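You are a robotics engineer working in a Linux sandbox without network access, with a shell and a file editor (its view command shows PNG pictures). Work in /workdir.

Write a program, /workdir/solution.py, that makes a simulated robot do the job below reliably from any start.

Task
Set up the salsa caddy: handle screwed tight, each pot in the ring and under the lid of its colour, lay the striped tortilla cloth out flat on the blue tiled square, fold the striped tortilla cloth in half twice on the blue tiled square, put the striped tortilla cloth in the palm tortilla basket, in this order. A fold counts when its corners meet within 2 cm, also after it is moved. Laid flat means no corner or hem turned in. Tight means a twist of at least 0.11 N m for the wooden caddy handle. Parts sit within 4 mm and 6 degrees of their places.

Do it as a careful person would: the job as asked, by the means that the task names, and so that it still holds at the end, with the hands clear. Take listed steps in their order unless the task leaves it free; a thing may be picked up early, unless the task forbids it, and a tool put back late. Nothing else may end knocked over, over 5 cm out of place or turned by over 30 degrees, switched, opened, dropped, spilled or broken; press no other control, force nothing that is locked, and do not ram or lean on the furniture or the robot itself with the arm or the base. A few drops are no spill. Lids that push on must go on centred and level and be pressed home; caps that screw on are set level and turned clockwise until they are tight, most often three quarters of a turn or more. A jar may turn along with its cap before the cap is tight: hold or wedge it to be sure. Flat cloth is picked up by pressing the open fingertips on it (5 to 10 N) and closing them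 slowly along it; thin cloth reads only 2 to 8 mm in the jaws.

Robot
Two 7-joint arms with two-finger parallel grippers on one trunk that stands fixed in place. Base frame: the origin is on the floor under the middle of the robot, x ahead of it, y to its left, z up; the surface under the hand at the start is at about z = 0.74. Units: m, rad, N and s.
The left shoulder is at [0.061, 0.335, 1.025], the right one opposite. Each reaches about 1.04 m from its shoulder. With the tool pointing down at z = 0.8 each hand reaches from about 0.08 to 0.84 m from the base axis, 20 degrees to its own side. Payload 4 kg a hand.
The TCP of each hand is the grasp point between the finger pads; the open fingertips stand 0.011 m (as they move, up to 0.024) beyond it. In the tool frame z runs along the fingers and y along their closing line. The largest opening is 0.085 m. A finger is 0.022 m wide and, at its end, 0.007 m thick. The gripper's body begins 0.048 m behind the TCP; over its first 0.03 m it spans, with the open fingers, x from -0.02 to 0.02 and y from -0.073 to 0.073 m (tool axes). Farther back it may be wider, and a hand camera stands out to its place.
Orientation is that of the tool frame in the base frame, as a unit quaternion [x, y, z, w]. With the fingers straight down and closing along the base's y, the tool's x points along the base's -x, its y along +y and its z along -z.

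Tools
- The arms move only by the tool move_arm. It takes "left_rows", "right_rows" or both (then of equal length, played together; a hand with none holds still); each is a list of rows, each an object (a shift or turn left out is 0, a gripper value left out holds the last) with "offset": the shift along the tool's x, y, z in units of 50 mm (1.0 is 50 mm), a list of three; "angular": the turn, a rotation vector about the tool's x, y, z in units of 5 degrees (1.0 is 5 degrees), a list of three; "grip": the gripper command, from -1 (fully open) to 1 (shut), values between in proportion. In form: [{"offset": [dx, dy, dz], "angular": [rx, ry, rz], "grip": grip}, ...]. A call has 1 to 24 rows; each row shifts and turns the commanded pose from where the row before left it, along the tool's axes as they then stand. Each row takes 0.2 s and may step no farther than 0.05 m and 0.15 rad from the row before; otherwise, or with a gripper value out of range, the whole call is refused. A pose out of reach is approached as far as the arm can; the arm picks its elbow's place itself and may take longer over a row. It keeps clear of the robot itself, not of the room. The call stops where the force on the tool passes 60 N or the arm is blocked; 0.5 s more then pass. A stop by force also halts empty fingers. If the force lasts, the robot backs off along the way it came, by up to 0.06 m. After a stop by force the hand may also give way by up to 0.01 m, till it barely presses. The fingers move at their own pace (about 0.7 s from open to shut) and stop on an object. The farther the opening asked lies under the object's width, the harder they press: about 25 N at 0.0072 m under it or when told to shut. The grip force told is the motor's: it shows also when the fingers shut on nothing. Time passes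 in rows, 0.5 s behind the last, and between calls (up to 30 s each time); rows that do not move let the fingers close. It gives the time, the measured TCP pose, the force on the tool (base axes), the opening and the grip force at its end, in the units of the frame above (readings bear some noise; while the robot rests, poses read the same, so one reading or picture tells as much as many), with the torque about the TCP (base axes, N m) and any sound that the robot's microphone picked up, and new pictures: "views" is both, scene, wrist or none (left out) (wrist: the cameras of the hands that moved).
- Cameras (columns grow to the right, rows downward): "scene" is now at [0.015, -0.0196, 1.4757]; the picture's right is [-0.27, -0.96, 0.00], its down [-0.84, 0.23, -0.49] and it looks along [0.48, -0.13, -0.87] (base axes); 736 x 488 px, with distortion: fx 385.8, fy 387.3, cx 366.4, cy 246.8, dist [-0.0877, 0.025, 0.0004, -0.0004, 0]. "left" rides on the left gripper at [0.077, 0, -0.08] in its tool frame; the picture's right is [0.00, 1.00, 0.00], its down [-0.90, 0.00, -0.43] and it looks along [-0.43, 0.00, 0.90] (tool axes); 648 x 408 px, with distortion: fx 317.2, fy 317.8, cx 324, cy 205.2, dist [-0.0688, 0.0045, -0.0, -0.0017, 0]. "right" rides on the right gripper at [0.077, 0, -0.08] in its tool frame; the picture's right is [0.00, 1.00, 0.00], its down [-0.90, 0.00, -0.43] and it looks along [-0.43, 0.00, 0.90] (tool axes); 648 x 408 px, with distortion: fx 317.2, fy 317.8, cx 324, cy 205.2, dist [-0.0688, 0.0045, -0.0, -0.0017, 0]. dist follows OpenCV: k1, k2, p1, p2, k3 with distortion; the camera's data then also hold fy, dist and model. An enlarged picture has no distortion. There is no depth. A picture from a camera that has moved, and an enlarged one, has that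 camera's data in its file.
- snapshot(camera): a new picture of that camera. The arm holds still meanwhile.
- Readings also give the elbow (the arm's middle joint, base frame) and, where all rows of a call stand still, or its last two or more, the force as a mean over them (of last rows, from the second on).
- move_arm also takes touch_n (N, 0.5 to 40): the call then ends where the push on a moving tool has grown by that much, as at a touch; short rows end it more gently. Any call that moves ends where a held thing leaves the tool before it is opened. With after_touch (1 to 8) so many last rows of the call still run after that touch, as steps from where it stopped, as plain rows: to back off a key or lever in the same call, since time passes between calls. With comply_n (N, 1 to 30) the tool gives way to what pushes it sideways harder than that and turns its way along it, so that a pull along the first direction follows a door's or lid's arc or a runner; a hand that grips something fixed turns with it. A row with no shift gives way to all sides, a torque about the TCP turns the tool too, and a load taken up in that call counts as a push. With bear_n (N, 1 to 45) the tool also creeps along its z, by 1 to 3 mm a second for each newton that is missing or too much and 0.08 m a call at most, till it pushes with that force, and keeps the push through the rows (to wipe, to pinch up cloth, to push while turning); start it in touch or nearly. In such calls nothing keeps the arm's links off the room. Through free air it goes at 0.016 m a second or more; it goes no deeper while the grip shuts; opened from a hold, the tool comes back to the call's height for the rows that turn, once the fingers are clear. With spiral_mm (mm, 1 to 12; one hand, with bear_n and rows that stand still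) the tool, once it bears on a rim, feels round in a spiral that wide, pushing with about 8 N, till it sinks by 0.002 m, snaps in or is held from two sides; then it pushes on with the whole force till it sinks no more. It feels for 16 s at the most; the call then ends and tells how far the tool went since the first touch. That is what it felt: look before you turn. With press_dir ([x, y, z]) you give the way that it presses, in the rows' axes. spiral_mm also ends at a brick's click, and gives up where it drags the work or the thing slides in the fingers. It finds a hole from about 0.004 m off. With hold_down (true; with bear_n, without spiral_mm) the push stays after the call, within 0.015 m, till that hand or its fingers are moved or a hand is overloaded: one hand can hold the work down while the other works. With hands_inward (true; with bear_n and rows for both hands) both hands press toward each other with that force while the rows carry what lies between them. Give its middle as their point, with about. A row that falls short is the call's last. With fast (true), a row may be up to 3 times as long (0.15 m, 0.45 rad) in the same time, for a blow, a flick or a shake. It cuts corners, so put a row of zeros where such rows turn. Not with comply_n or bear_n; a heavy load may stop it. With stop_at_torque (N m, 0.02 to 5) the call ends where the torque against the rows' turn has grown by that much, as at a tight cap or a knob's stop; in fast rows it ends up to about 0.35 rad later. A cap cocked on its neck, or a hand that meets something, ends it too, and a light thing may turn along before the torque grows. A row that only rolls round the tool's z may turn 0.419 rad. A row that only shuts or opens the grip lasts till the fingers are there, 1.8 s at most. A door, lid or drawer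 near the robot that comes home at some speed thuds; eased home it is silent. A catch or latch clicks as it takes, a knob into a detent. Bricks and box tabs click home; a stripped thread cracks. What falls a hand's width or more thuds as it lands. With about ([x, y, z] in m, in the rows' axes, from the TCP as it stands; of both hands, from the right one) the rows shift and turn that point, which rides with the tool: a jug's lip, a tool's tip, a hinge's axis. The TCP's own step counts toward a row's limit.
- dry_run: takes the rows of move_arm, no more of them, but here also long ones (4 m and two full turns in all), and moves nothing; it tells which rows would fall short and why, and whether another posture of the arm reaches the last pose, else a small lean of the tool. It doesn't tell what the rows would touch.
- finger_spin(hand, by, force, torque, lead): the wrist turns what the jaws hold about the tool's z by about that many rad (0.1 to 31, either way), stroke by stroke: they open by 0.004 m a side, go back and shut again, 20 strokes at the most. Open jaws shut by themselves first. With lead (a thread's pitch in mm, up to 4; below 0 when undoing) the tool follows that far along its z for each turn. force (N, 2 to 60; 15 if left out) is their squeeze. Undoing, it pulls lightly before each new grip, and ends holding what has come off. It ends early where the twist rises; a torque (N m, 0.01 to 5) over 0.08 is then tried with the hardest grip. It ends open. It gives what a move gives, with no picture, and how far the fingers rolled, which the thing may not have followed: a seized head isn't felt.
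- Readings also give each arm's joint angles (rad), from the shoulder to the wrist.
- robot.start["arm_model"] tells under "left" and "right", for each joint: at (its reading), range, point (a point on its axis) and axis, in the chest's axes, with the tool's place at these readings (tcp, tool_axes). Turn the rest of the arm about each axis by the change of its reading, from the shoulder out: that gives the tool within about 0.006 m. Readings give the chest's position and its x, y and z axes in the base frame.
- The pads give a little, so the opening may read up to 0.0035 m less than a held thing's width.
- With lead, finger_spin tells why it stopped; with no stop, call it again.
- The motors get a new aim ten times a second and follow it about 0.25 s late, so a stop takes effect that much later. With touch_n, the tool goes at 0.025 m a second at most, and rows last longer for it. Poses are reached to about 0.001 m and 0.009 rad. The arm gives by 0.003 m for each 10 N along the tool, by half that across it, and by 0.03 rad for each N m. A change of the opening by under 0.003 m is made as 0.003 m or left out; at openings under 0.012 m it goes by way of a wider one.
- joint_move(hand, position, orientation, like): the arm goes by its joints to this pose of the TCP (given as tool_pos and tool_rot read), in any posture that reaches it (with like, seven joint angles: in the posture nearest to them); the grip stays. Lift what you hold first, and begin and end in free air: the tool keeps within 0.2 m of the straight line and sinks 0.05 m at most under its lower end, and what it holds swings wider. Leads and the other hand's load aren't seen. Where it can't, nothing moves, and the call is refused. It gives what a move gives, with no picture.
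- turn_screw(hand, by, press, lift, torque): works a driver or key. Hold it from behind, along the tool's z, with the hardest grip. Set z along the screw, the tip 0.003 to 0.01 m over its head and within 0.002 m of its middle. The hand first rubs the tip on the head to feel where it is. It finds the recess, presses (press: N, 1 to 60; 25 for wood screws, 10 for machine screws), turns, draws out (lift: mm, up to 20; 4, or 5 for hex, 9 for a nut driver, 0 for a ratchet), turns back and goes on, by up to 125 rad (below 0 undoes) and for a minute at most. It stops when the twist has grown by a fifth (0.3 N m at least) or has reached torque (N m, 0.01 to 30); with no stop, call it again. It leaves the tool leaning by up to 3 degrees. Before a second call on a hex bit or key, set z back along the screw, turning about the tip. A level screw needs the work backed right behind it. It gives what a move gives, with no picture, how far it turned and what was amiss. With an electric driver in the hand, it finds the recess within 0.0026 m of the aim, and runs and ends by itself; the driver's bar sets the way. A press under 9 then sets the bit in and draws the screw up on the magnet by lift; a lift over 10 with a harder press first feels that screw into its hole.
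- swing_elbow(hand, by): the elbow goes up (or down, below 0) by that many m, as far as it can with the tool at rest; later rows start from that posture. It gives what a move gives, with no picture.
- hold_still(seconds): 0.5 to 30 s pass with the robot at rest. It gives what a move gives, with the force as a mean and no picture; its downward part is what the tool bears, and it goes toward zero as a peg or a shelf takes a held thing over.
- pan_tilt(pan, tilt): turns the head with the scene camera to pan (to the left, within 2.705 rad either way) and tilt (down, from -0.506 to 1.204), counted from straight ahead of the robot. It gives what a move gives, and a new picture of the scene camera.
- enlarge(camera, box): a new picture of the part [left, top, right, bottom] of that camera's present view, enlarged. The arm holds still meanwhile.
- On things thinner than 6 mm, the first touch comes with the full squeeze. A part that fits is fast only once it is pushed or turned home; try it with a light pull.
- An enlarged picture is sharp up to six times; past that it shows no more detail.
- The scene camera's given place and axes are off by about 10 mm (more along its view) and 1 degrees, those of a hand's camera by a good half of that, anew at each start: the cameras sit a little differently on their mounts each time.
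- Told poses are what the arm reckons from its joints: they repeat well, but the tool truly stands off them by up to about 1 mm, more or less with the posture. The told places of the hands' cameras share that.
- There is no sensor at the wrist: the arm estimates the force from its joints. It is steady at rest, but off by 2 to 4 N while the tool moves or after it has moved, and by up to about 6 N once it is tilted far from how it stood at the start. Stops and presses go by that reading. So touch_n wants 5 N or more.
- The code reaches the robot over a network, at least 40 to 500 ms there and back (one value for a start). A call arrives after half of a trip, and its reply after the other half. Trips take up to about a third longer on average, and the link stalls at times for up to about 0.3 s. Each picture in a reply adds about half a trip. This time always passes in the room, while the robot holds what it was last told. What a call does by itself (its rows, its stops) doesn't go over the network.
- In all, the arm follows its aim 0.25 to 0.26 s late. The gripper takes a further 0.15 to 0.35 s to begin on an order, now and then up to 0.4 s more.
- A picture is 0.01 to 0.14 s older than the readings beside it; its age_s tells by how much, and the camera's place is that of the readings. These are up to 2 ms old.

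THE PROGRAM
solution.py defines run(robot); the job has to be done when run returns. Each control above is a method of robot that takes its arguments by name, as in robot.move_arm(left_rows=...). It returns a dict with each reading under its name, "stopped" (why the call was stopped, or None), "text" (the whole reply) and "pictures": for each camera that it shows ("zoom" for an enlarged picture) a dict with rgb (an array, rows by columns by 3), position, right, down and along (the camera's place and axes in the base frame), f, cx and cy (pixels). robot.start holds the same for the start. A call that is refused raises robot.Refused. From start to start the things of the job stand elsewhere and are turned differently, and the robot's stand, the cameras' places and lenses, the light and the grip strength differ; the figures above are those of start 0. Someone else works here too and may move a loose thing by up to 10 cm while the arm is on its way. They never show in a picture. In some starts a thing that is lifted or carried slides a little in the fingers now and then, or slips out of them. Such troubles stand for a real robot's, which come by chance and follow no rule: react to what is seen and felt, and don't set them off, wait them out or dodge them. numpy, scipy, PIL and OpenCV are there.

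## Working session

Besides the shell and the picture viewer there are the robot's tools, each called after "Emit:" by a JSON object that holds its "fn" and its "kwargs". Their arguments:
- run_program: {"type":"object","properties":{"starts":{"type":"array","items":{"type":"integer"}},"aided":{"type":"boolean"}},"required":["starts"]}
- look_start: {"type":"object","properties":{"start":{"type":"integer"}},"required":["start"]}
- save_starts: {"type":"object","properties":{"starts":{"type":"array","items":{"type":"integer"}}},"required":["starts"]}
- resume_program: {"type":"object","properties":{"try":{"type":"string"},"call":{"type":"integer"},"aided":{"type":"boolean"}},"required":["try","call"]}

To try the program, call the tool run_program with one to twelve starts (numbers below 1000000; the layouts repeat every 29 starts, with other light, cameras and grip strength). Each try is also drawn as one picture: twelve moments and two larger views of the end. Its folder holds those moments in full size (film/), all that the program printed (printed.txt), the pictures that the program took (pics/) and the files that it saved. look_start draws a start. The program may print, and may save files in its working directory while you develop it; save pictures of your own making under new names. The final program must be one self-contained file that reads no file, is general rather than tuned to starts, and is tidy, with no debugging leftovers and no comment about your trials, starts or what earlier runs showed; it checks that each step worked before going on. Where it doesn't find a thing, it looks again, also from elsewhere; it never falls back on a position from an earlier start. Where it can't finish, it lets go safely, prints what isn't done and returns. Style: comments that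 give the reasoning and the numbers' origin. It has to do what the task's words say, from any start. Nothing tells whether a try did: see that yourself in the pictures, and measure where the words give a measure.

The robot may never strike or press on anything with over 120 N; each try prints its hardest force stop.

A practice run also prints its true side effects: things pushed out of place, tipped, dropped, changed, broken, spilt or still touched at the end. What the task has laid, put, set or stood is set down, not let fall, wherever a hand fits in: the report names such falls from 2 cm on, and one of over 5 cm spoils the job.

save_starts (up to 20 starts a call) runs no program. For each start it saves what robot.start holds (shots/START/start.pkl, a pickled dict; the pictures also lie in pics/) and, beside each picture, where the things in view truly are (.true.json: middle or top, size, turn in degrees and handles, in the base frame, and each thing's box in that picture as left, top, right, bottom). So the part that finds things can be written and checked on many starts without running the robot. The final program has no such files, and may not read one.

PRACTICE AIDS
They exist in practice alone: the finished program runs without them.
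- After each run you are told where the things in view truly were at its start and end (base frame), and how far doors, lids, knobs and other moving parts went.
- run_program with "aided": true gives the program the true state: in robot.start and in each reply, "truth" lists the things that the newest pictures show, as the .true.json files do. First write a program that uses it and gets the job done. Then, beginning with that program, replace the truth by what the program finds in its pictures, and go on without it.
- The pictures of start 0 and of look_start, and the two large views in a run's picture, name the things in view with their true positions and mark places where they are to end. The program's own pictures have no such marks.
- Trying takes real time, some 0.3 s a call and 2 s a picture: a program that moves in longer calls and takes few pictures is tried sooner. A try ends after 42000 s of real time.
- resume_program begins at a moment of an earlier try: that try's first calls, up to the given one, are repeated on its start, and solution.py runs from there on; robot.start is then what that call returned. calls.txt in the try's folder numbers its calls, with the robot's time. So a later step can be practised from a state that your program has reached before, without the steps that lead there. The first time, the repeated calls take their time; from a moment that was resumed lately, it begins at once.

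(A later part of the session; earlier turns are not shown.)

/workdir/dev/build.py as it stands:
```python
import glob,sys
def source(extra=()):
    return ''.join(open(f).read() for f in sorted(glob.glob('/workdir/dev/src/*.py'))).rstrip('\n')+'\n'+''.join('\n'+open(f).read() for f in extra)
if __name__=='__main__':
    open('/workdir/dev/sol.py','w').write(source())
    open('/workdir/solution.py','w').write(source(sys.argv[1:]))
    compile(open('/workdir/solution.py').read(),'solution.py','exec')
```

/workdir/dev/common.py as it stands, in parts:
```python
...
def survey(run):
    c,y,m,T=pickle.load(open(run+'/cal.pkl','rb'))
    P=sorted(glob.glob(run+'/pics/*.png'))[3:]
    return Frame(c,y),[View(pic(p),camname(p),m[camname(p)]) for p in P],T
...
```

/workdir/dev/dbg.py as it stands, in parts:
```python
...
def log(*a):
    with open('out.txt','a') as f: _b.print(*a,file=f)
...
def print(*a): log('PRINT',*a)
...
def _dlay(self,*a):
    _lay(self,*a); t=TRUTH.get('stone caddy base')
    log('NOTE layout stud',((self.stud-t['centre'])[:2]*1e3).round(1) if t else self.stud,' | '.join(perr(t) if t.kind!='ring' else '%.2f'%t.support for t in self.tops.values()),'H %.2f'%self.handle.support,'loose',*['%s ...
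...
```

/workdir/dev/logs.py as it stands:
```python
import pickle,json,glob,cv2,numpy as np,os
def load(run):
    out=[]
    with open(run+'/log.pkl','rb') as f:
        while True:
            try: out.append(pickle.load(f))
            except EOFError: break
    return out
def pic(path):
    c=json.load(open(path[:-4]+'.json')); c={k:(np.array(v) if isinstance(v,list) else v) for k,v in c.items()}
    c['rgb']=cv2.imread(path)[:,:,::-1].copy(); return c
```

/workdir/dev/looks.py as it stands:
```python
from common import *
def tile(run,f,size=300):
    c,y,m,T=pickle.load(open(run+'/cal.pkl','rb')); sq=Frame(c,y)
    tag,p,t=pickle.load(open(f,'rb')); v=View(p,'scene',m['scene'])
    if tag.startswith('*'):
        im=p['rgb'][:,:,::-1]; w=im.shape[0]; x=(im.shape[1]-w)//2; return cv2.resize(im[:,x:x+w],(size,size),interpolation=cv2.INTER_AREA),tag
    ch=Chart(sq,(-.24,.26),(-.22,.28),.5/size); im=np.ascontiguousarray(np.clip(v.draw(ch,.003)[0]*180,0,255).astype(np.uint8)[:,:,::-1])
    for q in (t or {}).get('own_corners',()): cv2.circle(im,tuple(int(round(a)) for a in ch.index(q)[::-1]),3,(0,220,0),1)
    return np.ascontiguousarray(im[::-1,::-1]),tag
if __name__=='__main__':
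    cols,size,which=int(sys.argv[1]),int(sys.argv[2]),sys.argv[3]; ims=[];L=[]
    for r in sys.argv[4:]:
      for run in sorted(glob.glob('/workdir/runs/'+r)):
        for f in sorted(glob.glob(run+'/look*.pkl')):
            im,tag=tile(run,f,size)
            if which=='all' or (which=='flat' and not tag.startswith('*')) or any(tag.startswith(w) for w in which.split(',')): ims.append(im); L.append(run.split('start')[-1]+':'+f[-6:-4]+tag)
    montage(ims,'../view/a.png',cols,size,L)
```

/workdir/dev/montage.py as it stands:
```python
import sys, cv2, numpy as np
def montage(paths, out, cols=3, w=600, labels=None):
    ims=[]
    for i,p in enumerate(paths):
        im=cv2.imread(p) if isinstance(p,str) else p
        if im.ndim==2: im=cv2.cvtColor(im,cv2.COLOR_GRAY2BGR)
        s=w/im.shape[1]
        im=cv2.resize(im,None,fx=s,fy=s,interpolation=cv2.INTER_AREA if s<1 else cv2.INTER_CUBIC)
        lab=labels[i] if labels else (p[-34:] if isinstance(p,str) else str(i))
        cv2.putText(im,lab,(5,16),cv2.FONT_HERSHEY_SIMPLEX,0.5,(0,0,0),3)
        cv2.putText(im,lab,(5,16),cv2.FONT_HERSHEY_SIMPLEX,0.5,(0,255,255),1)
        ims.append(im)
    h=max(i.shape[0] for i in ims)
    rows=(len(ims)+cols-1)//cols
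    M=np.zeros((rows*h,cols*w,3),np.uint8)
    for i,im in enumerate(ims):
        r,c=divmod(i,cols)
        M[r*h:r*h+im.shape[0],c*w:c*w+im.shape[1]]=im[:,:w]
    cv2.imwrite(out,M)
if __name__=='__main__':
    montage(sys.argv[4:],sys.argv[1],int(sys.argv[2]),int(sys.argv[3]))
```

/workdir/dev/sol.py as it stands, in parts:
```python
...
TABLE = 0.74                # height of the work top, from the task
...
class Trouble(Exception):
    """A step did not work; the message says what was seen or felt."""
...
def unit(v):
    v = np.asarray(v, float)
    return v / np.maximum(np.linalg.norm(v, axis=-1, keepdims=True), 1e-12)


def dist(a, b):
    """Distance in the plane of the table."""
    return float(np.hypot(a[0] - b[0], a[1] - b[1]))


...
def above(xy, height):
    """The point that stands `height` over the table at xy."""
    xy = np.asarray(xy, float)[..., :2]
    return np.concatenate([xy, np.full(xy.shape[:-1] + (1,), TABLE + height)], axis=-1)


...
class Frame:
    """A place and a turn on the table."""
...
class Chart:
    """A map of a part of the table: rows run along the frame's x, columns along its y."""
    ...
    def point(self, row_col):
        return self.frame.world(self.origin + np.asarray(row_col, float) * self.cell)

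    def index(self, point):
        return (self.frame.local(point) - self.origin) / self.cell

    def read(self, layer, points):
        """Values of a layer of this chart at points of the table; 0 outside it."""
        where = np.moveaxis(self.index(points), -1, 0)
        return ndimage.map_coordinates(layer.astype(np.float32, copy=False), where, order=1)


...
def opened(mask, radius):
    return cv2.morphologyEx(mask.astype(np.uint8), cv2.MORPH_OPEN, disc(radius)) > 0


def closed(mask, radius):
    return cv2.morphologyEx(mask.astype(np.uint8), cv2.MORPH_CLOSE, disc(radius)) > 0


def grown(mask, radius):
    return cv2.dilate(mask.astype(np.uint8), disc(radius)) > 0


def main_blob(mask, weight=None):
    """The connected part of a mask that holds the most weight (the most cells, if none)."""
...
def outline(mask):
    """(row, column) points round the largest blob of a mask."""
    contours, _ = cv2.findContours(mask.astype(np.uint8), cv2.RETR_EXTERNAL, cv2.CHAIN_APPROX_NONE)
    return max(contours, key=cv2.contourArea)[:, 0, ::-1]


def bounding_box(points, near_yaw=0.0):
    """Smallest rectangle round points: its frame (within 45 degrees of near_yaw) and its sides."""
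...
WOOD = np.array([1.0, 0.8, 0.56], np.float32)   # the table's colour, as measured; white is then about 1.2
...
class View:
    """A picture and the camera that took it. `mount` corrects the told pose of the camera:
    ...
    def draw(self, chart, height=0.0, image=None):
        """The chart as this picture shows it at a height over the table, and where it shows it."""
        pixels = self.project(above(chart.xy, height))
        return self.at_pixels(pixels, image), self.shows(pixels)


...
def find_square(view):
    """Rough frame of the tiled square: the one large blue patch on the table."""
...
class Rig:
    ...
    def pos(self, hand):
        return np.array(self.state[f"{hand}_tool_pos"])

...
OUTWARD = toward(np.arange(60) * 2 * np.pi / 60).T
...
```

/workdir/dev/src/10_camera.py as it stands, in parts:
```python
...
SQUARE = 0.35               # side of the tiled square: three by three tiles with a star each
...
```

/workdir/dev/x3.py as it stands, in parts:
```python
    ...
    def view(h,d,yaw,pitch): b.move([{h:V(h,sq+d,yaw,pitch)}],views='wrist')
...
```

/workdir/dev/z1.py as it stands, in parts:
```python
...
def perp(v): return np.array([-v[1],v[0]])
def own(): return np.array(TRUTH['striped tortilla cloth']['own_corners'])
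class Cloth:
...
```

View /workdir/view/a.png

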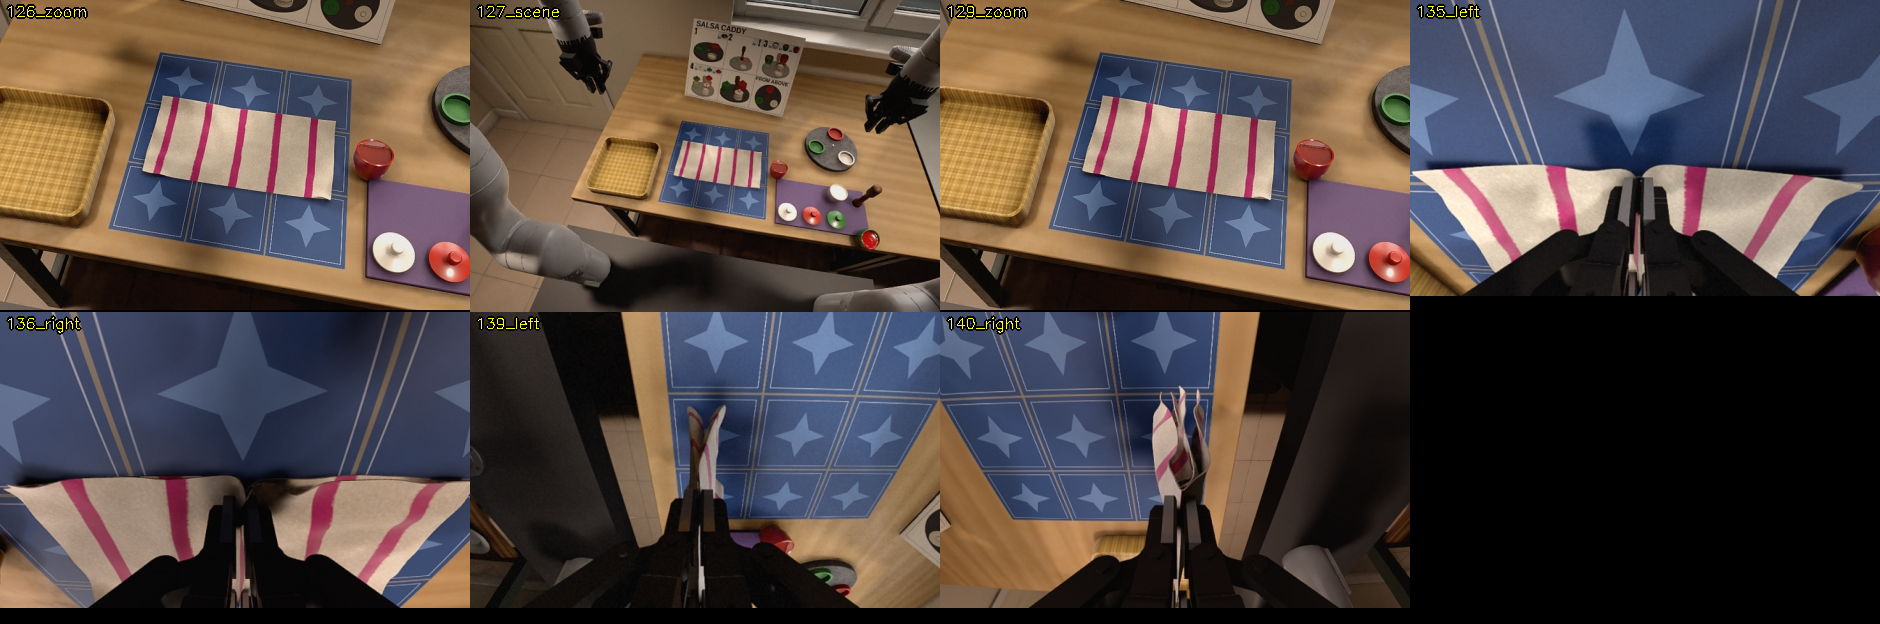

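```bash
cd /workdir/dev; grep -E "^  #" ../runs/017_start24/out.txt | tail -6 | cut -c1-900; python3 - <<'E'
from logs import *
for n,name,r in load('/workdir/runs/017_start24')[-7:]:
    if name=='move_arm': print(n,r['left_joint angles'],r['right_joint angles'])
print(r['text'])
a=[cv2.resize(cv2.imread('/workdir/runs/017_start24/pics/%s.png'%n)[y:y+240,204:444],None,fx=2,fy=2,interpolation=cv2.INTER_CUBIC) for n,y in (('136_right',168),('140_right',90),('139_left',90))]
cv2.imwrite('../view/a.png',(255*(np.hstack(a)/255.)**.6).astype(np.uint8))
E
```

```text
  #9 snapshot right
  #10 move_arm t=263.3 real=408  l[24] p=[0.3362, 0.0912, 0.939] F=[2.1, -0.8, -1.5] Mz=-0.21 o=0.0027 g=8.5 q7=-1.902 e=[0.1239, 0.274, 1.4371] r[24] p=[0.3346, -0.0315, 0.9417] F=[-0.3, 2.0, 1.6] Mz=-0.02 o=0.003 g=3.2 q7=3.056 e=[0.3651, -0.399, 1.307]  
  #11 move_arm t=264.2 real=412  l[1] p=[0.3363, 0.0911, 0.9389] F=[2.1, -0.8, -1.5] Mz=-0.21 o=0.0027 g=8.0 q7=-1.902 e=[0.1239, 0.274, 1.4371] r[1] p=[0.3346, -0.0315, 0.9417] F=[-0.2, 2.1, 1.9] Mz=-0.02 o=0.003 g=3.4 q7=3.056 e=[0.3651, -0.399, 1.307]  
  #12 snapshot left
  #13 snapshot right
  #14 move_arm t=267.7 real=435  l[15] p=[0.4614, 0.0912, 0.8288] F=[0.4, -2.2, 0.7] Mz=0.07 o=0.0027 g=8.1 q7=-1.588 e=[0.2659, 0.2098, 1.372] r[15] p=[0.4536, -0.0318, 0.8356] F=[-0.6, 4.2, 2.0] Mz=-0.26 o=0.003 g=3.3 q7=3.06 e=[0.477, -0.3661, 0.983]  ['right hand out of reach, approached as far as the arm can: row 10 (row 10: joint 7 at its end (1 is at the shoulder); short by 0.011 m and 0.0 rad)']
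10 [0.782, 0.199, 0.257, 2.046, -0.307, 0.833, -1.902] [-0.185, 0.852, -1.585, 1.913, 0.897, 1.161, 3.056]
11 [0.782, 0.201, 0.257, 2.044, -0.307, 0.834, -1.902] [-0.185, 0.852, -1.585, 1.913, 0.897, 1.161, 3.056]
14 [0.55, 0.599, 0.195, 1.85, -0.476, 0.681, -1.588] [-0.051, 1.682, -2.056, 1.742, 1.62, 1.866, 3.06]
clock: 267.7
left_tool_pos: [0.4614, 0.0912, 0.8288]
left_tool_rot: [0.705, 0.702, -0.07, 0.07]
left_ft_force: [0.4, -2.2, 0.7]
left_moment: [-0.15, -0.08, 0.07]
left_opening: 0.0027
left_finger_force: 8.1
left_joint angles: [0.55, 0.599, 0.195, 1.85, -0.476, 0.681, -1.588]
left_elbow: [0.2659, 0.2098, 1.372]
right_tool_pos: [0.4536, -0.0318, 0.8356]
right_tool_rot: [-0.702, 0.705, 0.072, 0.069]
right_ft_force: [-0.6, 4.2, 2.0]
right_moment: [-0.32, -0.07, -0.26]
right_opening: 0.003
right_finger_force: 3.3
right_joint angles: [-0.051, 1.682, -2.056, 1.742, 1.62, 1.866, 3.06]
right_elbow: [0.477, -0.3661, 0.983]
right hand out of reach, approached as far as the arm can: row 10 (row 10: joint 7 at its end (1 is at the shoulder); short by 0.011 m and 0.0 rad)
left joints allow a turn about the tool's z of: [6.109, -1.92]
right joints allow a turn about the tool's z of: [6.109, 0.0]
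chest position: [0.0001, -0.0, 1.0248]
chest axes: [[1.0, 0.0, 0.0], [0.0, 1.0, 0.0], [0.0, 0.0, 1.0]]
head pan, tilt: [0.168, 1.004]
```

View /workdir/view/a.png

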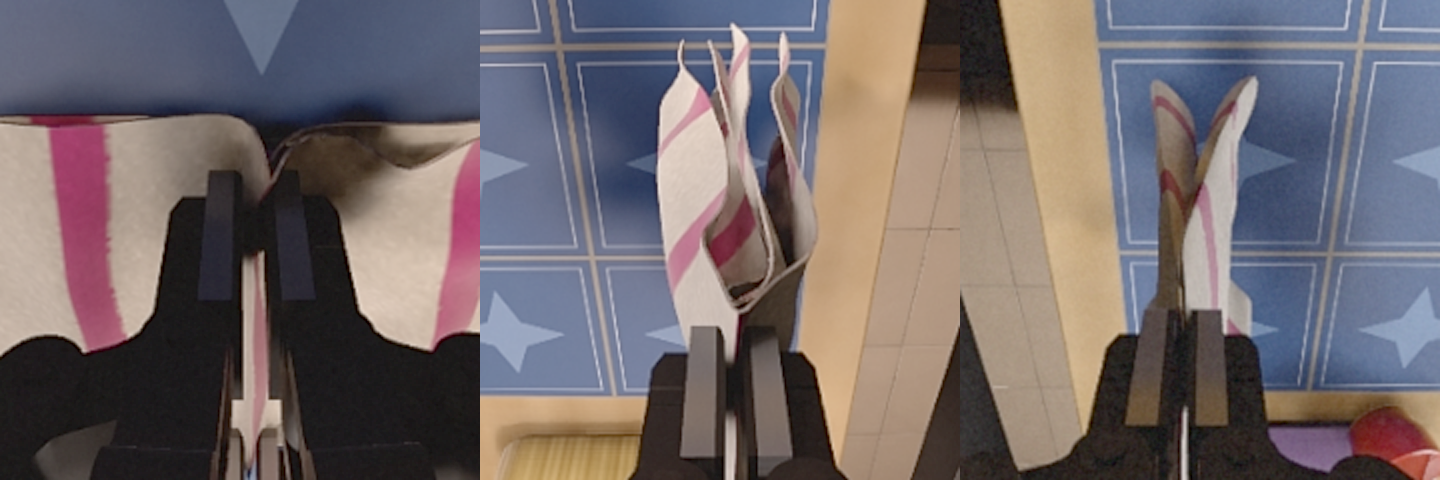

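```bash
cd /workdir/dev; cat src/10_camera.py; python3 looks.py 3 400 flat 015_start37; python3 - <<'E'
import cv2,glob,numpy as np
a=cv2.imread('../view/a.png')[:400,:800]
b=cv2.imread(sorted(glob.glob('/workdir/runs/015_start46/pics/*scene.png'))[1]); b=cv2.resize(b,None,fx=400/b.shape[0],fy=400/b.shape[0])
cv2.imwrite('../view/a.png',np.hstack([a,b]))
E
grep -B3 "NOTE pinch" ../runs/015_start37/out.txt | sed -n '6,9p;21,24p' | cut -c1-150
```

```text
# ---------------------------------------------------------------- cameras

# What the open fingers hide of a hand camera's picture (left half, pixels; the right half
# mirrors it), with room for the camera sitting 6 mm off its place.
FINGER_OUTLINE = np.array([[0, 328], [70, 322], [155, 238], [222, 238], [236, 320], [208, 408], [0, 408]])
WOOD = np.array([1.0, 0.8, 0.56], np.float32)   # the table's colour, as measured; white is then about 1.2


def balanced(rgb):
    """The picture with its exposure and colour cast taken out: the bare table is the grey card."""
    pixels = rgb[::3, ::3].reshape(-1, 3).astype(np.float32)
    red, green, blue = pixels.T
    wood = (red > 1.08 * green) & (red < 1.55 * green) & (green > 1.15 * blue) & (green < 1.7 * blue) & (green > 70)
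    gain = WOOD / np.median(pixels[wood], axis=0) if wood.mean() > 0.02 else 0.6 / pixels.mean()
    return rgb * np.float32(gain)


class View:
    """A picture and the camera that took it. `mount` corrects the told pose of the camera:
    a shift and a rotation vector, both in the camera's own axes."""

    def __init__(self, picture, camera, mount=np.zeros(6)):
        self.picture, self.camera = picture, camera
        u, _, vt = np.linalg.svd(np.array([picture["right"], picture["down"], picture["along"]]).T)
        self.pos = np.asarray(picture["position"]) + u @ vt @ mount[:3]
        self.rot = u @ vt @ turned(mount[3:6])
        self.focal = np.array([picture["f"], picture.get("fy", picture["f"])])
        self.middle = np.array([picture["cx"], picture["cy"]]) - 0.5    # from pixel edges to centres
        self.lens = np.asarray(picture.get("dist", np.zeros(5)), float)

    def rgb(self):
        return balanced(self.picture["rgb"])

    def free(self):
        """1 where the picture is clear of its border and of the hand's own fingers."""
        free = np.zeros(self.rgb.shape[:2], np.float32)
        free[2:-2, 2:-2] = 1
        if self.camera != "scene":
            mirrored = FINGER_OUTLINE * [-1, 1] + [free.shape[1], 0]
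            cv2.fillPoly(free, [FINGER_OUTLINE, mirrored], 0)
        return free

    def project(self, points):
        local = (np.asarray(points) - self.pos) @ self.rot
        depth = np.maximum(local[..., 2], 1e-3)
        x, y = local[..., 0] / depth, local[..., 1] / depth
        k1, k2, p1, p2, k3 = self.lens
        r2 = np.minimum(x * x + y * y, 3.0)     # the polynomial is void outside the picture
        radial = 1 + r2 * (k1 + r2 * (k2 + r2 * k3))
        bent = (x * radial + 2 * p1 * x * y + p2 * (r2 + 2 * x * x),
                y * radial + 2 * p2 * x * y + p1 * (r2 + 2 * y * y))
        return np.stack(bent, axis=-1) * self.focal + self.middle

    def at_pixels(self, pixels, image=None):
        """Bilinear samples of the picture (or of a layer made from it); 0 outside it."""
        image = self.rgb if image is None else image
        grid = np.clip(pixels, -9, 9999).astype(np.float32).reshape(len(pixels), -1, 2)
        return cv2.remap(image, grid, None, cv2.INTER_LINEAR).reshape(pixels.shape[:-1] + image.shape[2:])

    def shows(self, pixels):
        return self.at_pixels(pixels, self.free) > 0.99

    def draw(self, chart, height=0.0, image=None):
        """The chart as this picture shows it at a height over the table, and where it shows it."""
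        pixels = self.project(above(chart.xy, height))
        return self.at_pixels(pixels, image), self.shows(pixels)


# ---------------------------------------------------------------- the tiled square

SQUARE = 0.35               # side of the tiled square: three by three tiles with a star each
TILE = SQUARE / 3
STARS = np.array(list(itertools.product((-TILE, 0, TILE), repeat=2)))


def find_square(view):
    """Rough frame of the tiled square: the one large blue patch on the table."""
    chart = Chart(Frame((0, 0)), (0.1, 1.1), (-0.7, 0.7), 0.004)
    rgb, seen = view.draw(chart)
    red, green, blue = np.moveaxis(rgb, -1, 0)
    mask = seen & (blue > 1.25 * red + 0.015) & (green > 1.03 * red)
    labels, count = ndimage.label(opened(closed(mask, 3), 4))
    for label in range(1, count + 1):
        frame, sides = bounding_box(chart.xy[labels == label])
        if np.all(np.abs(sides - SQUARE) < 0.04):
            return frame
    return None


def star_pixels(view, square):
    """Which of the nine stars the picture shows, and at which pixels."""
    cell, half, search = 0.001, 37, 55
    angles = np.arange(8) * np.pi / 4
    points = np.where(np.arange(8) % 2, 13.4, 35.0)[:, None] * toward(angles).T     # mm, as printed
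    fine = np.zeros((8 * (2 * half + 1),) * 2, np.float32)
    cv2.fillPoly(fine, [np.round((points + half + 0.5) * 8 * 16 - 8).astype(np.int32)], 1, shift=4)
    pattern = cv2.resize(fine, None, fx=1 / 8, fy=1 / 8, interpolation=cv2.INTER_AREA)
    found, pixels = [], []
    for number, star in enumerate(STARS):
        span = (-(half + search) * cell, (half + search + 0.5) * cell)
        chart = Chart(Frame(square.world(star), square.yaw), span, span, cell)
        rgb, seen = view.draw(chart)
        light = np.log(rgb[..., 1] + 0.04)
        light -= cv2.GaussianBlur(light, (0, 0), 5)        # takes out the arms' shadows
        match = cv2.matchTemplate(light, pattern - cv2.GaussianBlur(pattern, (0, 0), 5), cv2.TM_CCOEFF_NORMED)
        row, col = np.unravel_index(np.argmax(match[1:-1, 1:-1]), match[2:, 2:].shape)
        near = match[row:row + 3, col:col + 3]
        tips = np.round(points + (row, col) + half + 1).astype(int)
        if near[1, 1] < 0.75 or not seen[tips[:, 0], tips[:, 1]].all():
            continue
        shift = [(a - c) / (2 * (a - 2 * b + c)) for a, b, c in (near[:, 1], near[1])]
        found.append(number)
        pixels.append(view.project(above(chart.point(np.add((row, col), shift) + half + 1), 0)))
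    return np.array(found, int), np.reshape(pixels, (-1, 2))


def calibrate(views, square):
    """Fit the square's frame and each camera's mount to the stars in the views.
    A hand's mount comes out because it looks from sides that lie half a turn apart."""
    cameras = ("scene",) + HANDS
    # How far the task says things are off: the head's mount 10 mm and 1 degree, the hands' a good
    # half of that, and each arm as a whole (the last three of a camera's nine numbers) 1 mm.
    spread = np.concatenate([np.repeat([0.01 * scale, 0.018 * scale, 0.001], 3) for scale in (1, 0.6, 0.6)])

    def unpack(x):
        return Frame(x[:2], x[2]), dict(zip(cameras, x[3:].reshape(3, 9)))

    def misfit(x):
        frame, mounts = unpack(x)
        errors = [(View(view.picture, view.camera, mounts[view.camera])
                   .project(above(frame.world(STARS[found]), 0) + mounts[view.camera][6:]) - pixels).ravel()
                  for view, (found, pixels) in zip(views, sightings)]
        return np.concatenate(errors + [0.5 * x[3:] / spread])

    x = np.concatenate([square.centre, [square.yaw], np.zeros(27)])
    for _ in range(3):
        square, mounts = unpack(x)
        sightings = [star_pixels(View(view.picture, view.camera, mounts[view.camera]), square) for view in views]
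        x = least_squares(misfit, x, loss="soft_l1", f_scale=2.0, x_scale=0.01).x
    errors = misfit(x)[:-len(spread)]
    if len(errors) < 40 or np.median(np.abs(errors)) > 2:       # a good fit leaves under 1 pixel
        raise Trouble("the stars of the tiled square were not made out")
    return unpack(x)


  #37 move_arm t=94.9 real=224  l[14] p=[0.4609, 0.0376, 0.7673] F=[-0.9, 1.3, 1.2] Mz=0.19 o=0.0399 g=0.0 q7=0.017 e=[0.3331, 0.1941, 1.3149]  
  #38 move_arm t=96.2 real=228 {'bear_n': 5} l[3] p=[0.4613, 0.0376, 0.7642] F=[-1.4, 0.9, 2.5] Mz=0.21 o=0.0399 g=0.2 q7=0.016 e=[0.3341, 0.193, 1.31
  #39 move_arm t=106.2 real=264 {'bear_n': 5} l[14] p=[0.4614, 0.0367, 0.7666] F=[-1.5, 0.9, 4.7] Mz=0.12 o=0.0 g=3.1 q7=0.016 e=[0.3328, 0.194, 1.315
NOTE pinch [('left', 0.0)]
  #64 move_arm t=172.7 real=424  l[15] p=[0.498, 0.0045, 0.7675] F=[-1.3, 0.6, 1.5] Mz=0.08 o=0.0405 g=0.1 q7=-0.072 e=[0.3431, 0.1711, 1.2921]  
  #65 move_arm t=174.0 real=429 {'bear_n': 5} l[3] p=[0.498, 0.0046, 0.765] F=[-1.1, 1.0, 2.3] Mz=0.31 o=0.0405 g=0.2 q7=-0.073 e=[0.344, 0.171, 1.290
  #66 move_arm t=182.7 real=461 {'bear_n': 5} l[14] p=[0.499, 0.0043, 0.7662] F=[-0.2, 1.3, 4.9] Mz=0.09 o=0.0 g=6.6 q7=-0.073 e=[0.3439, 0.1701, 1.29
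NOTE pinch [('left', 0.0)]
```

View /workdir/view/a.png

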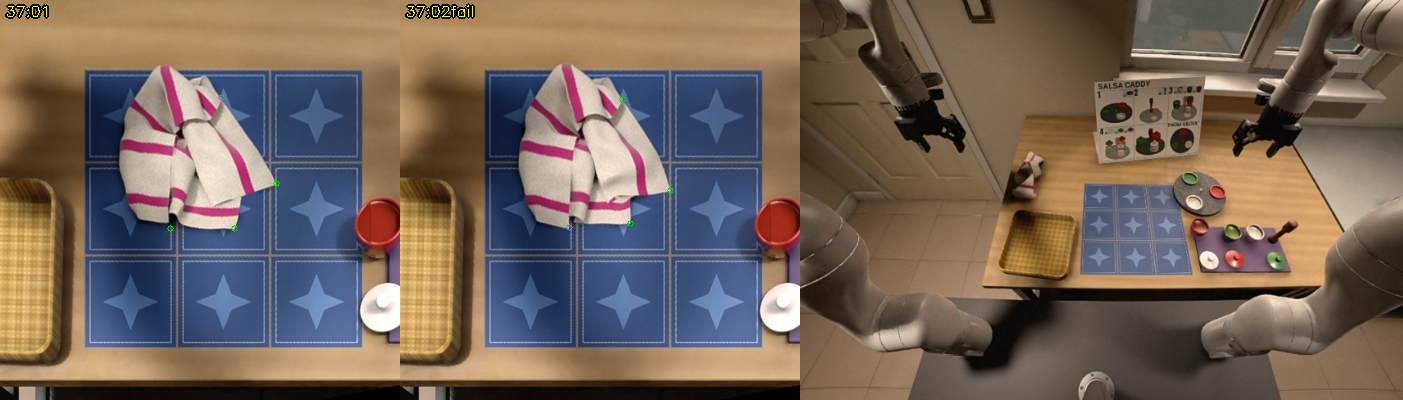

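```bash
cd /workdir/dev; cat > t.py <<'E'
from common import *
R=sorted(glob.glob('/workdir/runs/015_*'))+sorted(glob.glob('/workdir/runs/006_*'))
for run in R:
    p=pic(sorted(glob.glob(run+'/pics/*scene.png'))[1]); v=View(p,'scene')
    T={t['name']:t for n,a,r in load(run)[:5] for t in r.get('truth') or []}
    ch=Chart(Frame(T['blue tiled square']['top']),(-.15,.15),(-.15,.15),.004); rgb,seen=v.draw(ch)
    w=v.draw(Chart(Frame(T['blue tiled square']['top']),(.2,.23),(-.1,.15),.004))[0]
    print(run[-7:],find_square(v) is not None,np.percentile(rgb[...,2]/rgb[...,0],[20,50]),np.percentile(rgb[...,1]/rgb[...,0],[20,50]),np.median(w,(0,1)))
    if run.endswith('46'):
        chart = Chart(Frame((0, 0)), (0.1, 1.1), (-0.7, 0.7), 0.004)
        rgb, seen = v.draw(chart); red, green, blue = np.moveaxis(rgb, -1, 0)
        mask = seen & (blue > 1.25 * red + 0.015) & (green > 1.03 * red)
        labels, count = ndimage.label(opened(closed(mask, 3), 4))
        for label in range(1, count + 1): print('   ',bounding_box(chart.xy[labels == label])[1])
E
python3 t.py
```

```text
start14 True [1.326 1.531] [1.125 1.192] [1.066 0.758 0.408]
start16 True [1.276 1.36 ] [1.123 1.166] [1.053 0.843 0.509]
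start17 True [1.168 1.298] [1.055 1.111] [1.104 0.768 0.398]
start18 True [1.29  1.451] [1.116 1.179] [1.126 0.838 0.506]
start24 True [1.363 1.522] [1.152 1.202] [1.15  0.872 0.504]
start37 True [1.653 1.915] [1.25  1.332] [1.019 0.812 0.531]
start43 True [1.318 1.497] [1.122 1.187] [1.193 0.886 0.528]
start45 True [1.346 1.562] [1.136 1.219] [1.049 0.772 0.473]
start46 False [1.079 1.16 ] [1.006 1.045] [1.416 1.024 0.588]
    [0.16 0.14]
start47 True [1.259 1.391] [1.103 1.147] [1.329 0.975 0.573]
start53 True [1.382 1.583] [1.16  1.226] [1.235 0.89  0.489]
_start8 True [1.226 1.383] [1.064 1.131] [1.19  0.869 0.499]
start11 True [1.395 1.578] [1.166 1.234] [1.127 0.871 0.558]
start15 True [1.187 1.302] [1.052 1.103] [1.208 0.867 0.47 ]
start16 True [1.253 1.34 ] [1.109 1.154] [1.09  0.866 0.52 ]
start18 True [1.235 1.392] [1.093 1.159] [1.101 0.807 0.486]
_start2 True [1.439 1.811] [1.166 1.314] [0.691 0.679 0.676]
start24 True [1.377 1.536] [1.151 1.199] [1.147 0.867 0.506]
start25 True [1.222 1.336] [1.079 1.132] [1.187 0.905 0.571]
start27 True [1.174 1.36 ] [1.049 1.125] [1.137 0.844 0.49 ]
start28 True [1.256 1.424] [1.074 1.142] [1.231 0.894 0.504]
_start5 True [1.306 1.486] [1.13  1.209] [1.331 1.002 0.579]
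_start7 False [1.012 1.142] [0.964 1.028] [1.332 0.947 0.545]
_start8 True [1.225 1.381] [1.061 1.129] [1.195 0.872 0.503]
```

```bash
cd /workdir/dev; grep -n "\.rgb\|zoom\|snap(\"scene" src/30_parts.py src/40_caddy.py | cut -c1-170; cat > t.py <<'E'
from common import *
def bal2(rgb):
    pixels = rgb[::3, ::3].reshape(-1, 3).astype(np.float32)
    red, green, blue = pixels.T
    wood = (red > 1.05 * green) & (red < 1.7 * green) & (green > 1.12 * blue) & (green < 2.1 * blue) & (green > 70)
    if wood.mean()<0.02: return rgb*np.float32(0.6/pixels.mean())
    w=pixels[wood]; w=w[w[:,0]-w[:,2]>0.7*np.percentile(w[:,0]-w[:,2],90)]
    return rgb*np.float32(WOOD/np.median(w,axis=0))
O={}
for s in range(40):
    try: st=pickle.load(open(f'/workdir/shots/{s}/start.pkl','rb'))
    except: continue
    T={}
    for f in glob.glob(f'/workdir/shots/{s}/pics/*.true.json'):
        j=json.load(open(f)); j=j if isinstance(j,list) else j.get('things',j)
        for t in j: T[t['name']]=t
    for c,p in st['pictures'].items():
        v=View(p,c); ch=Chart(Frame(T['blue tiled square']['top']),(.19,.23),(-.1,.2),.004)
        raw,seen=v.draw(ch,0,p['rgb'].astype(np.float32)); seen&=(raw[...,0]>1.4*raw[...,2])&(raw[...,1]>50)
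        if seen.sum()<100: continue
        m=[np.median(v.draw(ch,0,im)[0][seen],0) for im in (p['rgb'].astype(np.float32),v.rgb,bal2(p['rgb']))]
        O.setdefault(c=='scene',[]).append(np.ravel([(a[0]/a[1],a[1]/a[2],a[1]) for a in m]))
for c in O: print(c,len(O[c])); print(np.percentile(O[c],[0,10,50,90,100],axis=0))
E
python3 t.py
```

```text
src/30_parts.py:58:        layer = tint(view.rgb, self.colour)
src/30_parts.py:61:            layer = np.maximum(layer, tint(view.rgb, "red")) + view.rgb[..., COLOURS.index(self.colour)] / 2
src/30_parts.py:116:    layers = [tint(view.rgb, colour) for view in views]
True 39
[[  1.177   1.395  73.375   1.26    1.517   0.434   1.253   1.376   0.403]
 [  1.235   1.452  93.854   1.307   1.601   0.536   1.265   1.441   0.48 ]
 [  1.281   1.576 122.158   1.365   1.744   0.831   1.289   1.522   0.653]
 [  1.367   1.708 143.138   1.419   1.857   0.896   1.329   1.618   0.724]
 [  1.416   1.781 162.325   1.444   1.98    1.015   1.387   1.876   0.774]]
False 80
[[  1.198   1.337  63.48    1.238   1.379   0.369   1.238   1.292   0.36 ]
 [  1.221   1.442  88.344   1.264   1.503   0.5     1.26    1.341   0.485]
 [  1.282   1.577 121.311   1.292   1.617   0.73    1.276   1.486   0.688]
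 [  1.361   1.704 149.301   1.344   1.714   0.812   1.309   1.621   0.759]
 [  1.417   1.825 172.496   1.459   1.993   0.9     1.387   1.804   0.807]]
```

```bash
cd /workdir/dev; cat ed.py; python3 - <<'E'
from ed import *
s=open('src/10_camera.py').read()
s=s.replace('''    wood = (red > 1.08 * green) & (red < 1.55 * green) & (green > 1.15 * blue) & (green < 1.7 * blue) & (green > 70)''','''    wood = (red > 1.08 * green) & (red < 1.6 * green) & (green > 1.15 * blue) & (green < 1.9 * blue) & (green > 70)''')
a=s.index('    mask = seen & (blue > 1.25'); b=s.index('    return None',a)
s=s[:a]+'''    for blueness in (1.25, 1.05, 0.9):      # floor and walls in a wide view upset the grey card
        mask = seen & (blue > blueness * red + 0.015) & (green > (0.65 + 0.3 * blueness) * red)
        labels, count = ndimage.label(opened(closed(mask, 3), 12))
        for label in range(1, count + 1):
            frame, sides = bounding_box(chart.xy[labels == label])
            if np.all(np.abs(sides - SQUARE) < 0.04):
                return frame
'''+s[b:]
open('src/10_camera.py','w').write(s)
E
cat > src/50_sheet.py <<'E'
# ---------------------------------------------------------------- seeing the cloth

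CLOTH = 0.296               # side of the cloth as it lies, with its slight wrinkles
FIRST_STRIPE = 0.03         # from a hem to the middle of the stripe along it; stripes are 0.01 wide


def fabric(rgb):
    """Masks of what has the cloth's colours, and of its magenta stripes alone. Ratios of the
    colours are used, since shadows leave them much as they are."""
    red, green, blue = np.log(np.moveaxis(cv2.GaussianBlur(rgb, (0, 0), 0.8), -1, 0) + 0.02)
    warmth, pink = red - blue, (red + blue) / 2 - green     # warmth: tiles under -0.2, cloth 0.15, wood 0.58
    striped = (pink > 0.08) & (warmth > 0.12) & (blue > green - 0.05) & (blue - green > 0.6 * pink - 0.15)
    return striped | ((warmth > -0.06) & (warmth < 0.35) & (np.abs(pink) < 0.1)), striped & (pink > 0.35)


def ramp(value, bad, good):
    """A mark that goes from 0 at `bad` to 1 at `good`."""
    return np.clip((value - bad) / (good - bad), 0, 1)


class Tip:
    """A corner of the cloth's outline, with the directions of the two edges that leave it."""

    def __init__(self, sheet, index):
        self.index, self.point = index, sheet.along(index)
        self.edges = unit([sheet.along(index + 45 * way) - sheet.along(index + 6 * way) for way in (1, -1)])
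        self.inward = unit(self.edges.sum(axis=0))
        self.angle = np.arccos(np.clip(self.edges[0] @ self.edges[1], -1, 1))
        # A true corner of the cloth is square, and has one stripe, which runs along one of its edges.
        steps = np.arange(0.006, 0.052, 0.002)
        patch = self.point + steps[:, None, None] * self.edges[0] + steps[:, None] * self.edges[1]
        stripes = sheet.chart.read(sheet.stripes, patch)
        band = np.abs(steps - FIRST_STRIPE) < 0.011
        match = max(side[band].max(axis=0).mean() - 4 * side[~band].mean() for side in (stripes, stripes.T))
        self.true = ramp(match, 0.2, 0.85) * ramp(abs(self.angle - np.pi / 2), 0.65, 0.25)
        # Shading shows heaps, and the edges of other layers, which a pinch would take up too.
        self.calm = ramp(sheet.chart.read(sheet.relief, patch).mean(), 0.03, 0.008)


class Sheet:
    """The cloth as one view shows it on a chart. `hidden` lists the outer points of things that
    may stand in the way; the caddy's stone has the cloth's hue."""

    def __init__(self, view, chart, hidden=()):
        self.chart = chart
        self.rgb, self.seen = view.draw(chart, 0.003)
        for points in hidden:
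            shadow = view.pos + (points - view.pos) * (view.pos[2] - TABLE) / (view.pos[2] - points[:, 2:])
            hull = cv2.convexHull(np.int32(chart.index(shadow)[:, ::-1]))
            self.seen = cv2.fillConvexPoly(np.uint8(self.seen), hull, 0) > 0
        mask, stripes = fabric(self.rgb)
        mask = main_blob(opened(closed(mask & self.seen, 1), round(0.004 / chart.cell)), stripes)
        self.mask = ndimage.binary_fill_holes(mask)
        self.stripes = stripes & self.mask
        if self.stripes.sum() * chart.cell ** 2 < 2e-4:
            raise Trouble("the cloth was not seen")
        self.open = self.mask.sum() * (chart.cell / CLOTH) ** 2     # the share of it that lies open
        self.centre = chart.xy[self.mask].mean(axis=0)
        self.depth = ndimage.distance_transform_edt(self.mask) * chart.cell
        edge = ndimage.gaussian_filter1d(chart.point(outline(self.mask)), 1.5, axis=0, mode="wrap")
        length = np.concatenate([[0], np.cumsum(np.linalg.norm(np.diff(edge, axis=0), axis=1))])
        self.edge = np.stack([np.interp(np.arange(0, length[-1], 0.001), length, values) for values in edge.T], axis=1)
        shade = np.hypot(*np.gradient(cv2.GaussianBlur(np.log(self.rgb[..., 0] + 0.02), (0, 0), 1)))
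        self.relief = shade * ((self.depth > 0.005) & ~grown(self.stripes, 3))

    def along(self, millimetres):
        """Points of the outline, which runs anticlockwise."""
        return self.edge[millimetres % len(self.edge)]

    def farthest(self, direction):
        return Tip(self, np.argmax(self.edge @ direction))

    @functools.cached_property
    def tips(self):
        ahead, behind = (np.roll(self.edge, shift, axis=0) - self.edge for shift in (-25, 25))
        angle = np.angle((behind @ [1, 1j]) / (ahead @ [1, 1j])) % (2 * np.pi)
        sharpest = (angle == ndimage.minimum_filter1d(angle, 45, mode="wrap")) & (angle < 2.65)
        return [Tip(self, index) for index in np.flatnonzero(sharpest)]

    @functools.cached_property
    def hem(self):
        """How much each point of the outline looks like a hem: stripes run along a hem or square
        to it, while a chance fold cuts them at any angle. Angles times four make the two alike."""
        down, across = np.gradient(cv2.GaussianBlur(np.float32(self.stripes), (0, 0), 1.5))
        slope = (down + 1j * across) * np.exp(1j * self.chart.frame.yaw) * (self.depth > 0.006)
        grain, weight = (ndimage.gaussian_filter(layer, 0.015 / self.chart.cell)
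                         for layer in (slope ** 4, np.abs(slope) ** 4))
        grain /= weight + 1e-7
        tangent = unit(np.roll(self.edge, -12, axis=0) - np.roll(self.edge, 12, axis=0)) @ [1, 1j]
        rows, cols = np.round(self.chart.index(self.edge)).astype(int).T
        return np.real(grain[rows, cols] / tangent ** 4)

E
cat > t_c3.py <<'E'
from common import *
def all_looks(pats):
    for pat in pats:
      for run in sorted(glob.glob('/workdir/runs/'+pat)):
        if not os.path.exists(run+'/cal.pkl'): continue
        c,y,m,T=pickle.load(open(run+'/cal.pkl','rb')); sq=Frame(c,y)
        for f in sorted(glob.glob(run+'/look*.pkl')):
            x=pickle.load(open(f,'rb'))
            if len(x)<3: x=('',)+x
            tag,p,t=x
            if tag.startswith(('*','fail')): continue
            hid=[above(np.array(T['stone caddy base']['centre'])[:2]+OUTWARD*.1,0.02)] if 'stone caddy base' in T else []
            try: s=Sheet(View(p,'scene',m['scene']),Chart(sq,(-.22,.28),(-.22,.28),.0015),hid)
            except Trouble: continue
            yield run.split('/')[-1].replace('_start','/')[1:]+':'+f[-6:-4]+tag,s,t
def show(s):
    im=np.ascontiguousarray(np.clip(s.rgb*170,0,255).astype(np.uint8)[::-1,::-1,::-1])
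    px=lambda q:tuple(int(round(a)) for a in (np.array(im.shape[:2])-1-s.chart.index(q))[::-1])
    return im,px
if __name__=='__main__':
    ims=[];L=[];F=[]
    for name,s,t in all_looks(sys.argv[1:]):
        im,px=show(s); C=np.array(t['own_corners'])
        for q,h in zip(s.edge[::2],s.hem[::2]): cv2.circle(im,px(q),1,(0,255,0) if h>.6 else (0,255,255) if h>.2 else (0,0,255),-1)
        for q in C: cv2.circle(im,px(q),6,(255,255,0),2)
        for k in s.tips:
            cv2.putText(im,'%d/%d'%(k.true*9.9,k.calm*9.9),px(k.point-0.02*k.inward+[0,.02]),0,.55,(255,255,255),2)
            F.append((min(dist(k.point,q) for q in C),k.true,k.calm))
        ims.append(im);L.append(name)
    F=np.array(F)
    for lo,hi in ((0,.01),(.01,.02),(.02,.04),(.04,1)): print(lo,hi,np.histogram(F[(F[:,0]>=lo)&(F[:,0]<hi),1],[0,.1,.3,.5,.7,.9,1.1])[0])
    print(len(ims)); montage(ims[:40],'../view/a.png',8,240,L[:40])
E
python3 t_c3.py '015_*'
```

```text
def sub(f,a,b,n=1):
    p='/workdir/dev/'+(f if '/' in f or not f[0].isdigit() else 'src/'+f); s=open(p).read()
    assert s.count(a)>=1,('missing',f,a[:60])
    assert n!=1 or s.count(a)==1,('many',f,a[:60])
    open(p,'w').write(s.replace(a,b))
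def between(f,a,b,new):
    p='/workdir/dev/'+(f if '/' in f or not f[0].isdigit() else 'src/'+f); s=open(p).read()
    i=s.index(a); j=s.index(b,i+1) if b else len(s)
    open(p,'w').write(s[:i]+new+s[j:])
0 0.01 [35 11 10 11  7 34]
0.01 0.02 [21  1  1  2  3  7]
0.02 0.04 [52  5  2  0  0  3]
0.04 1 [148  12   9   3   2  10]
64
```

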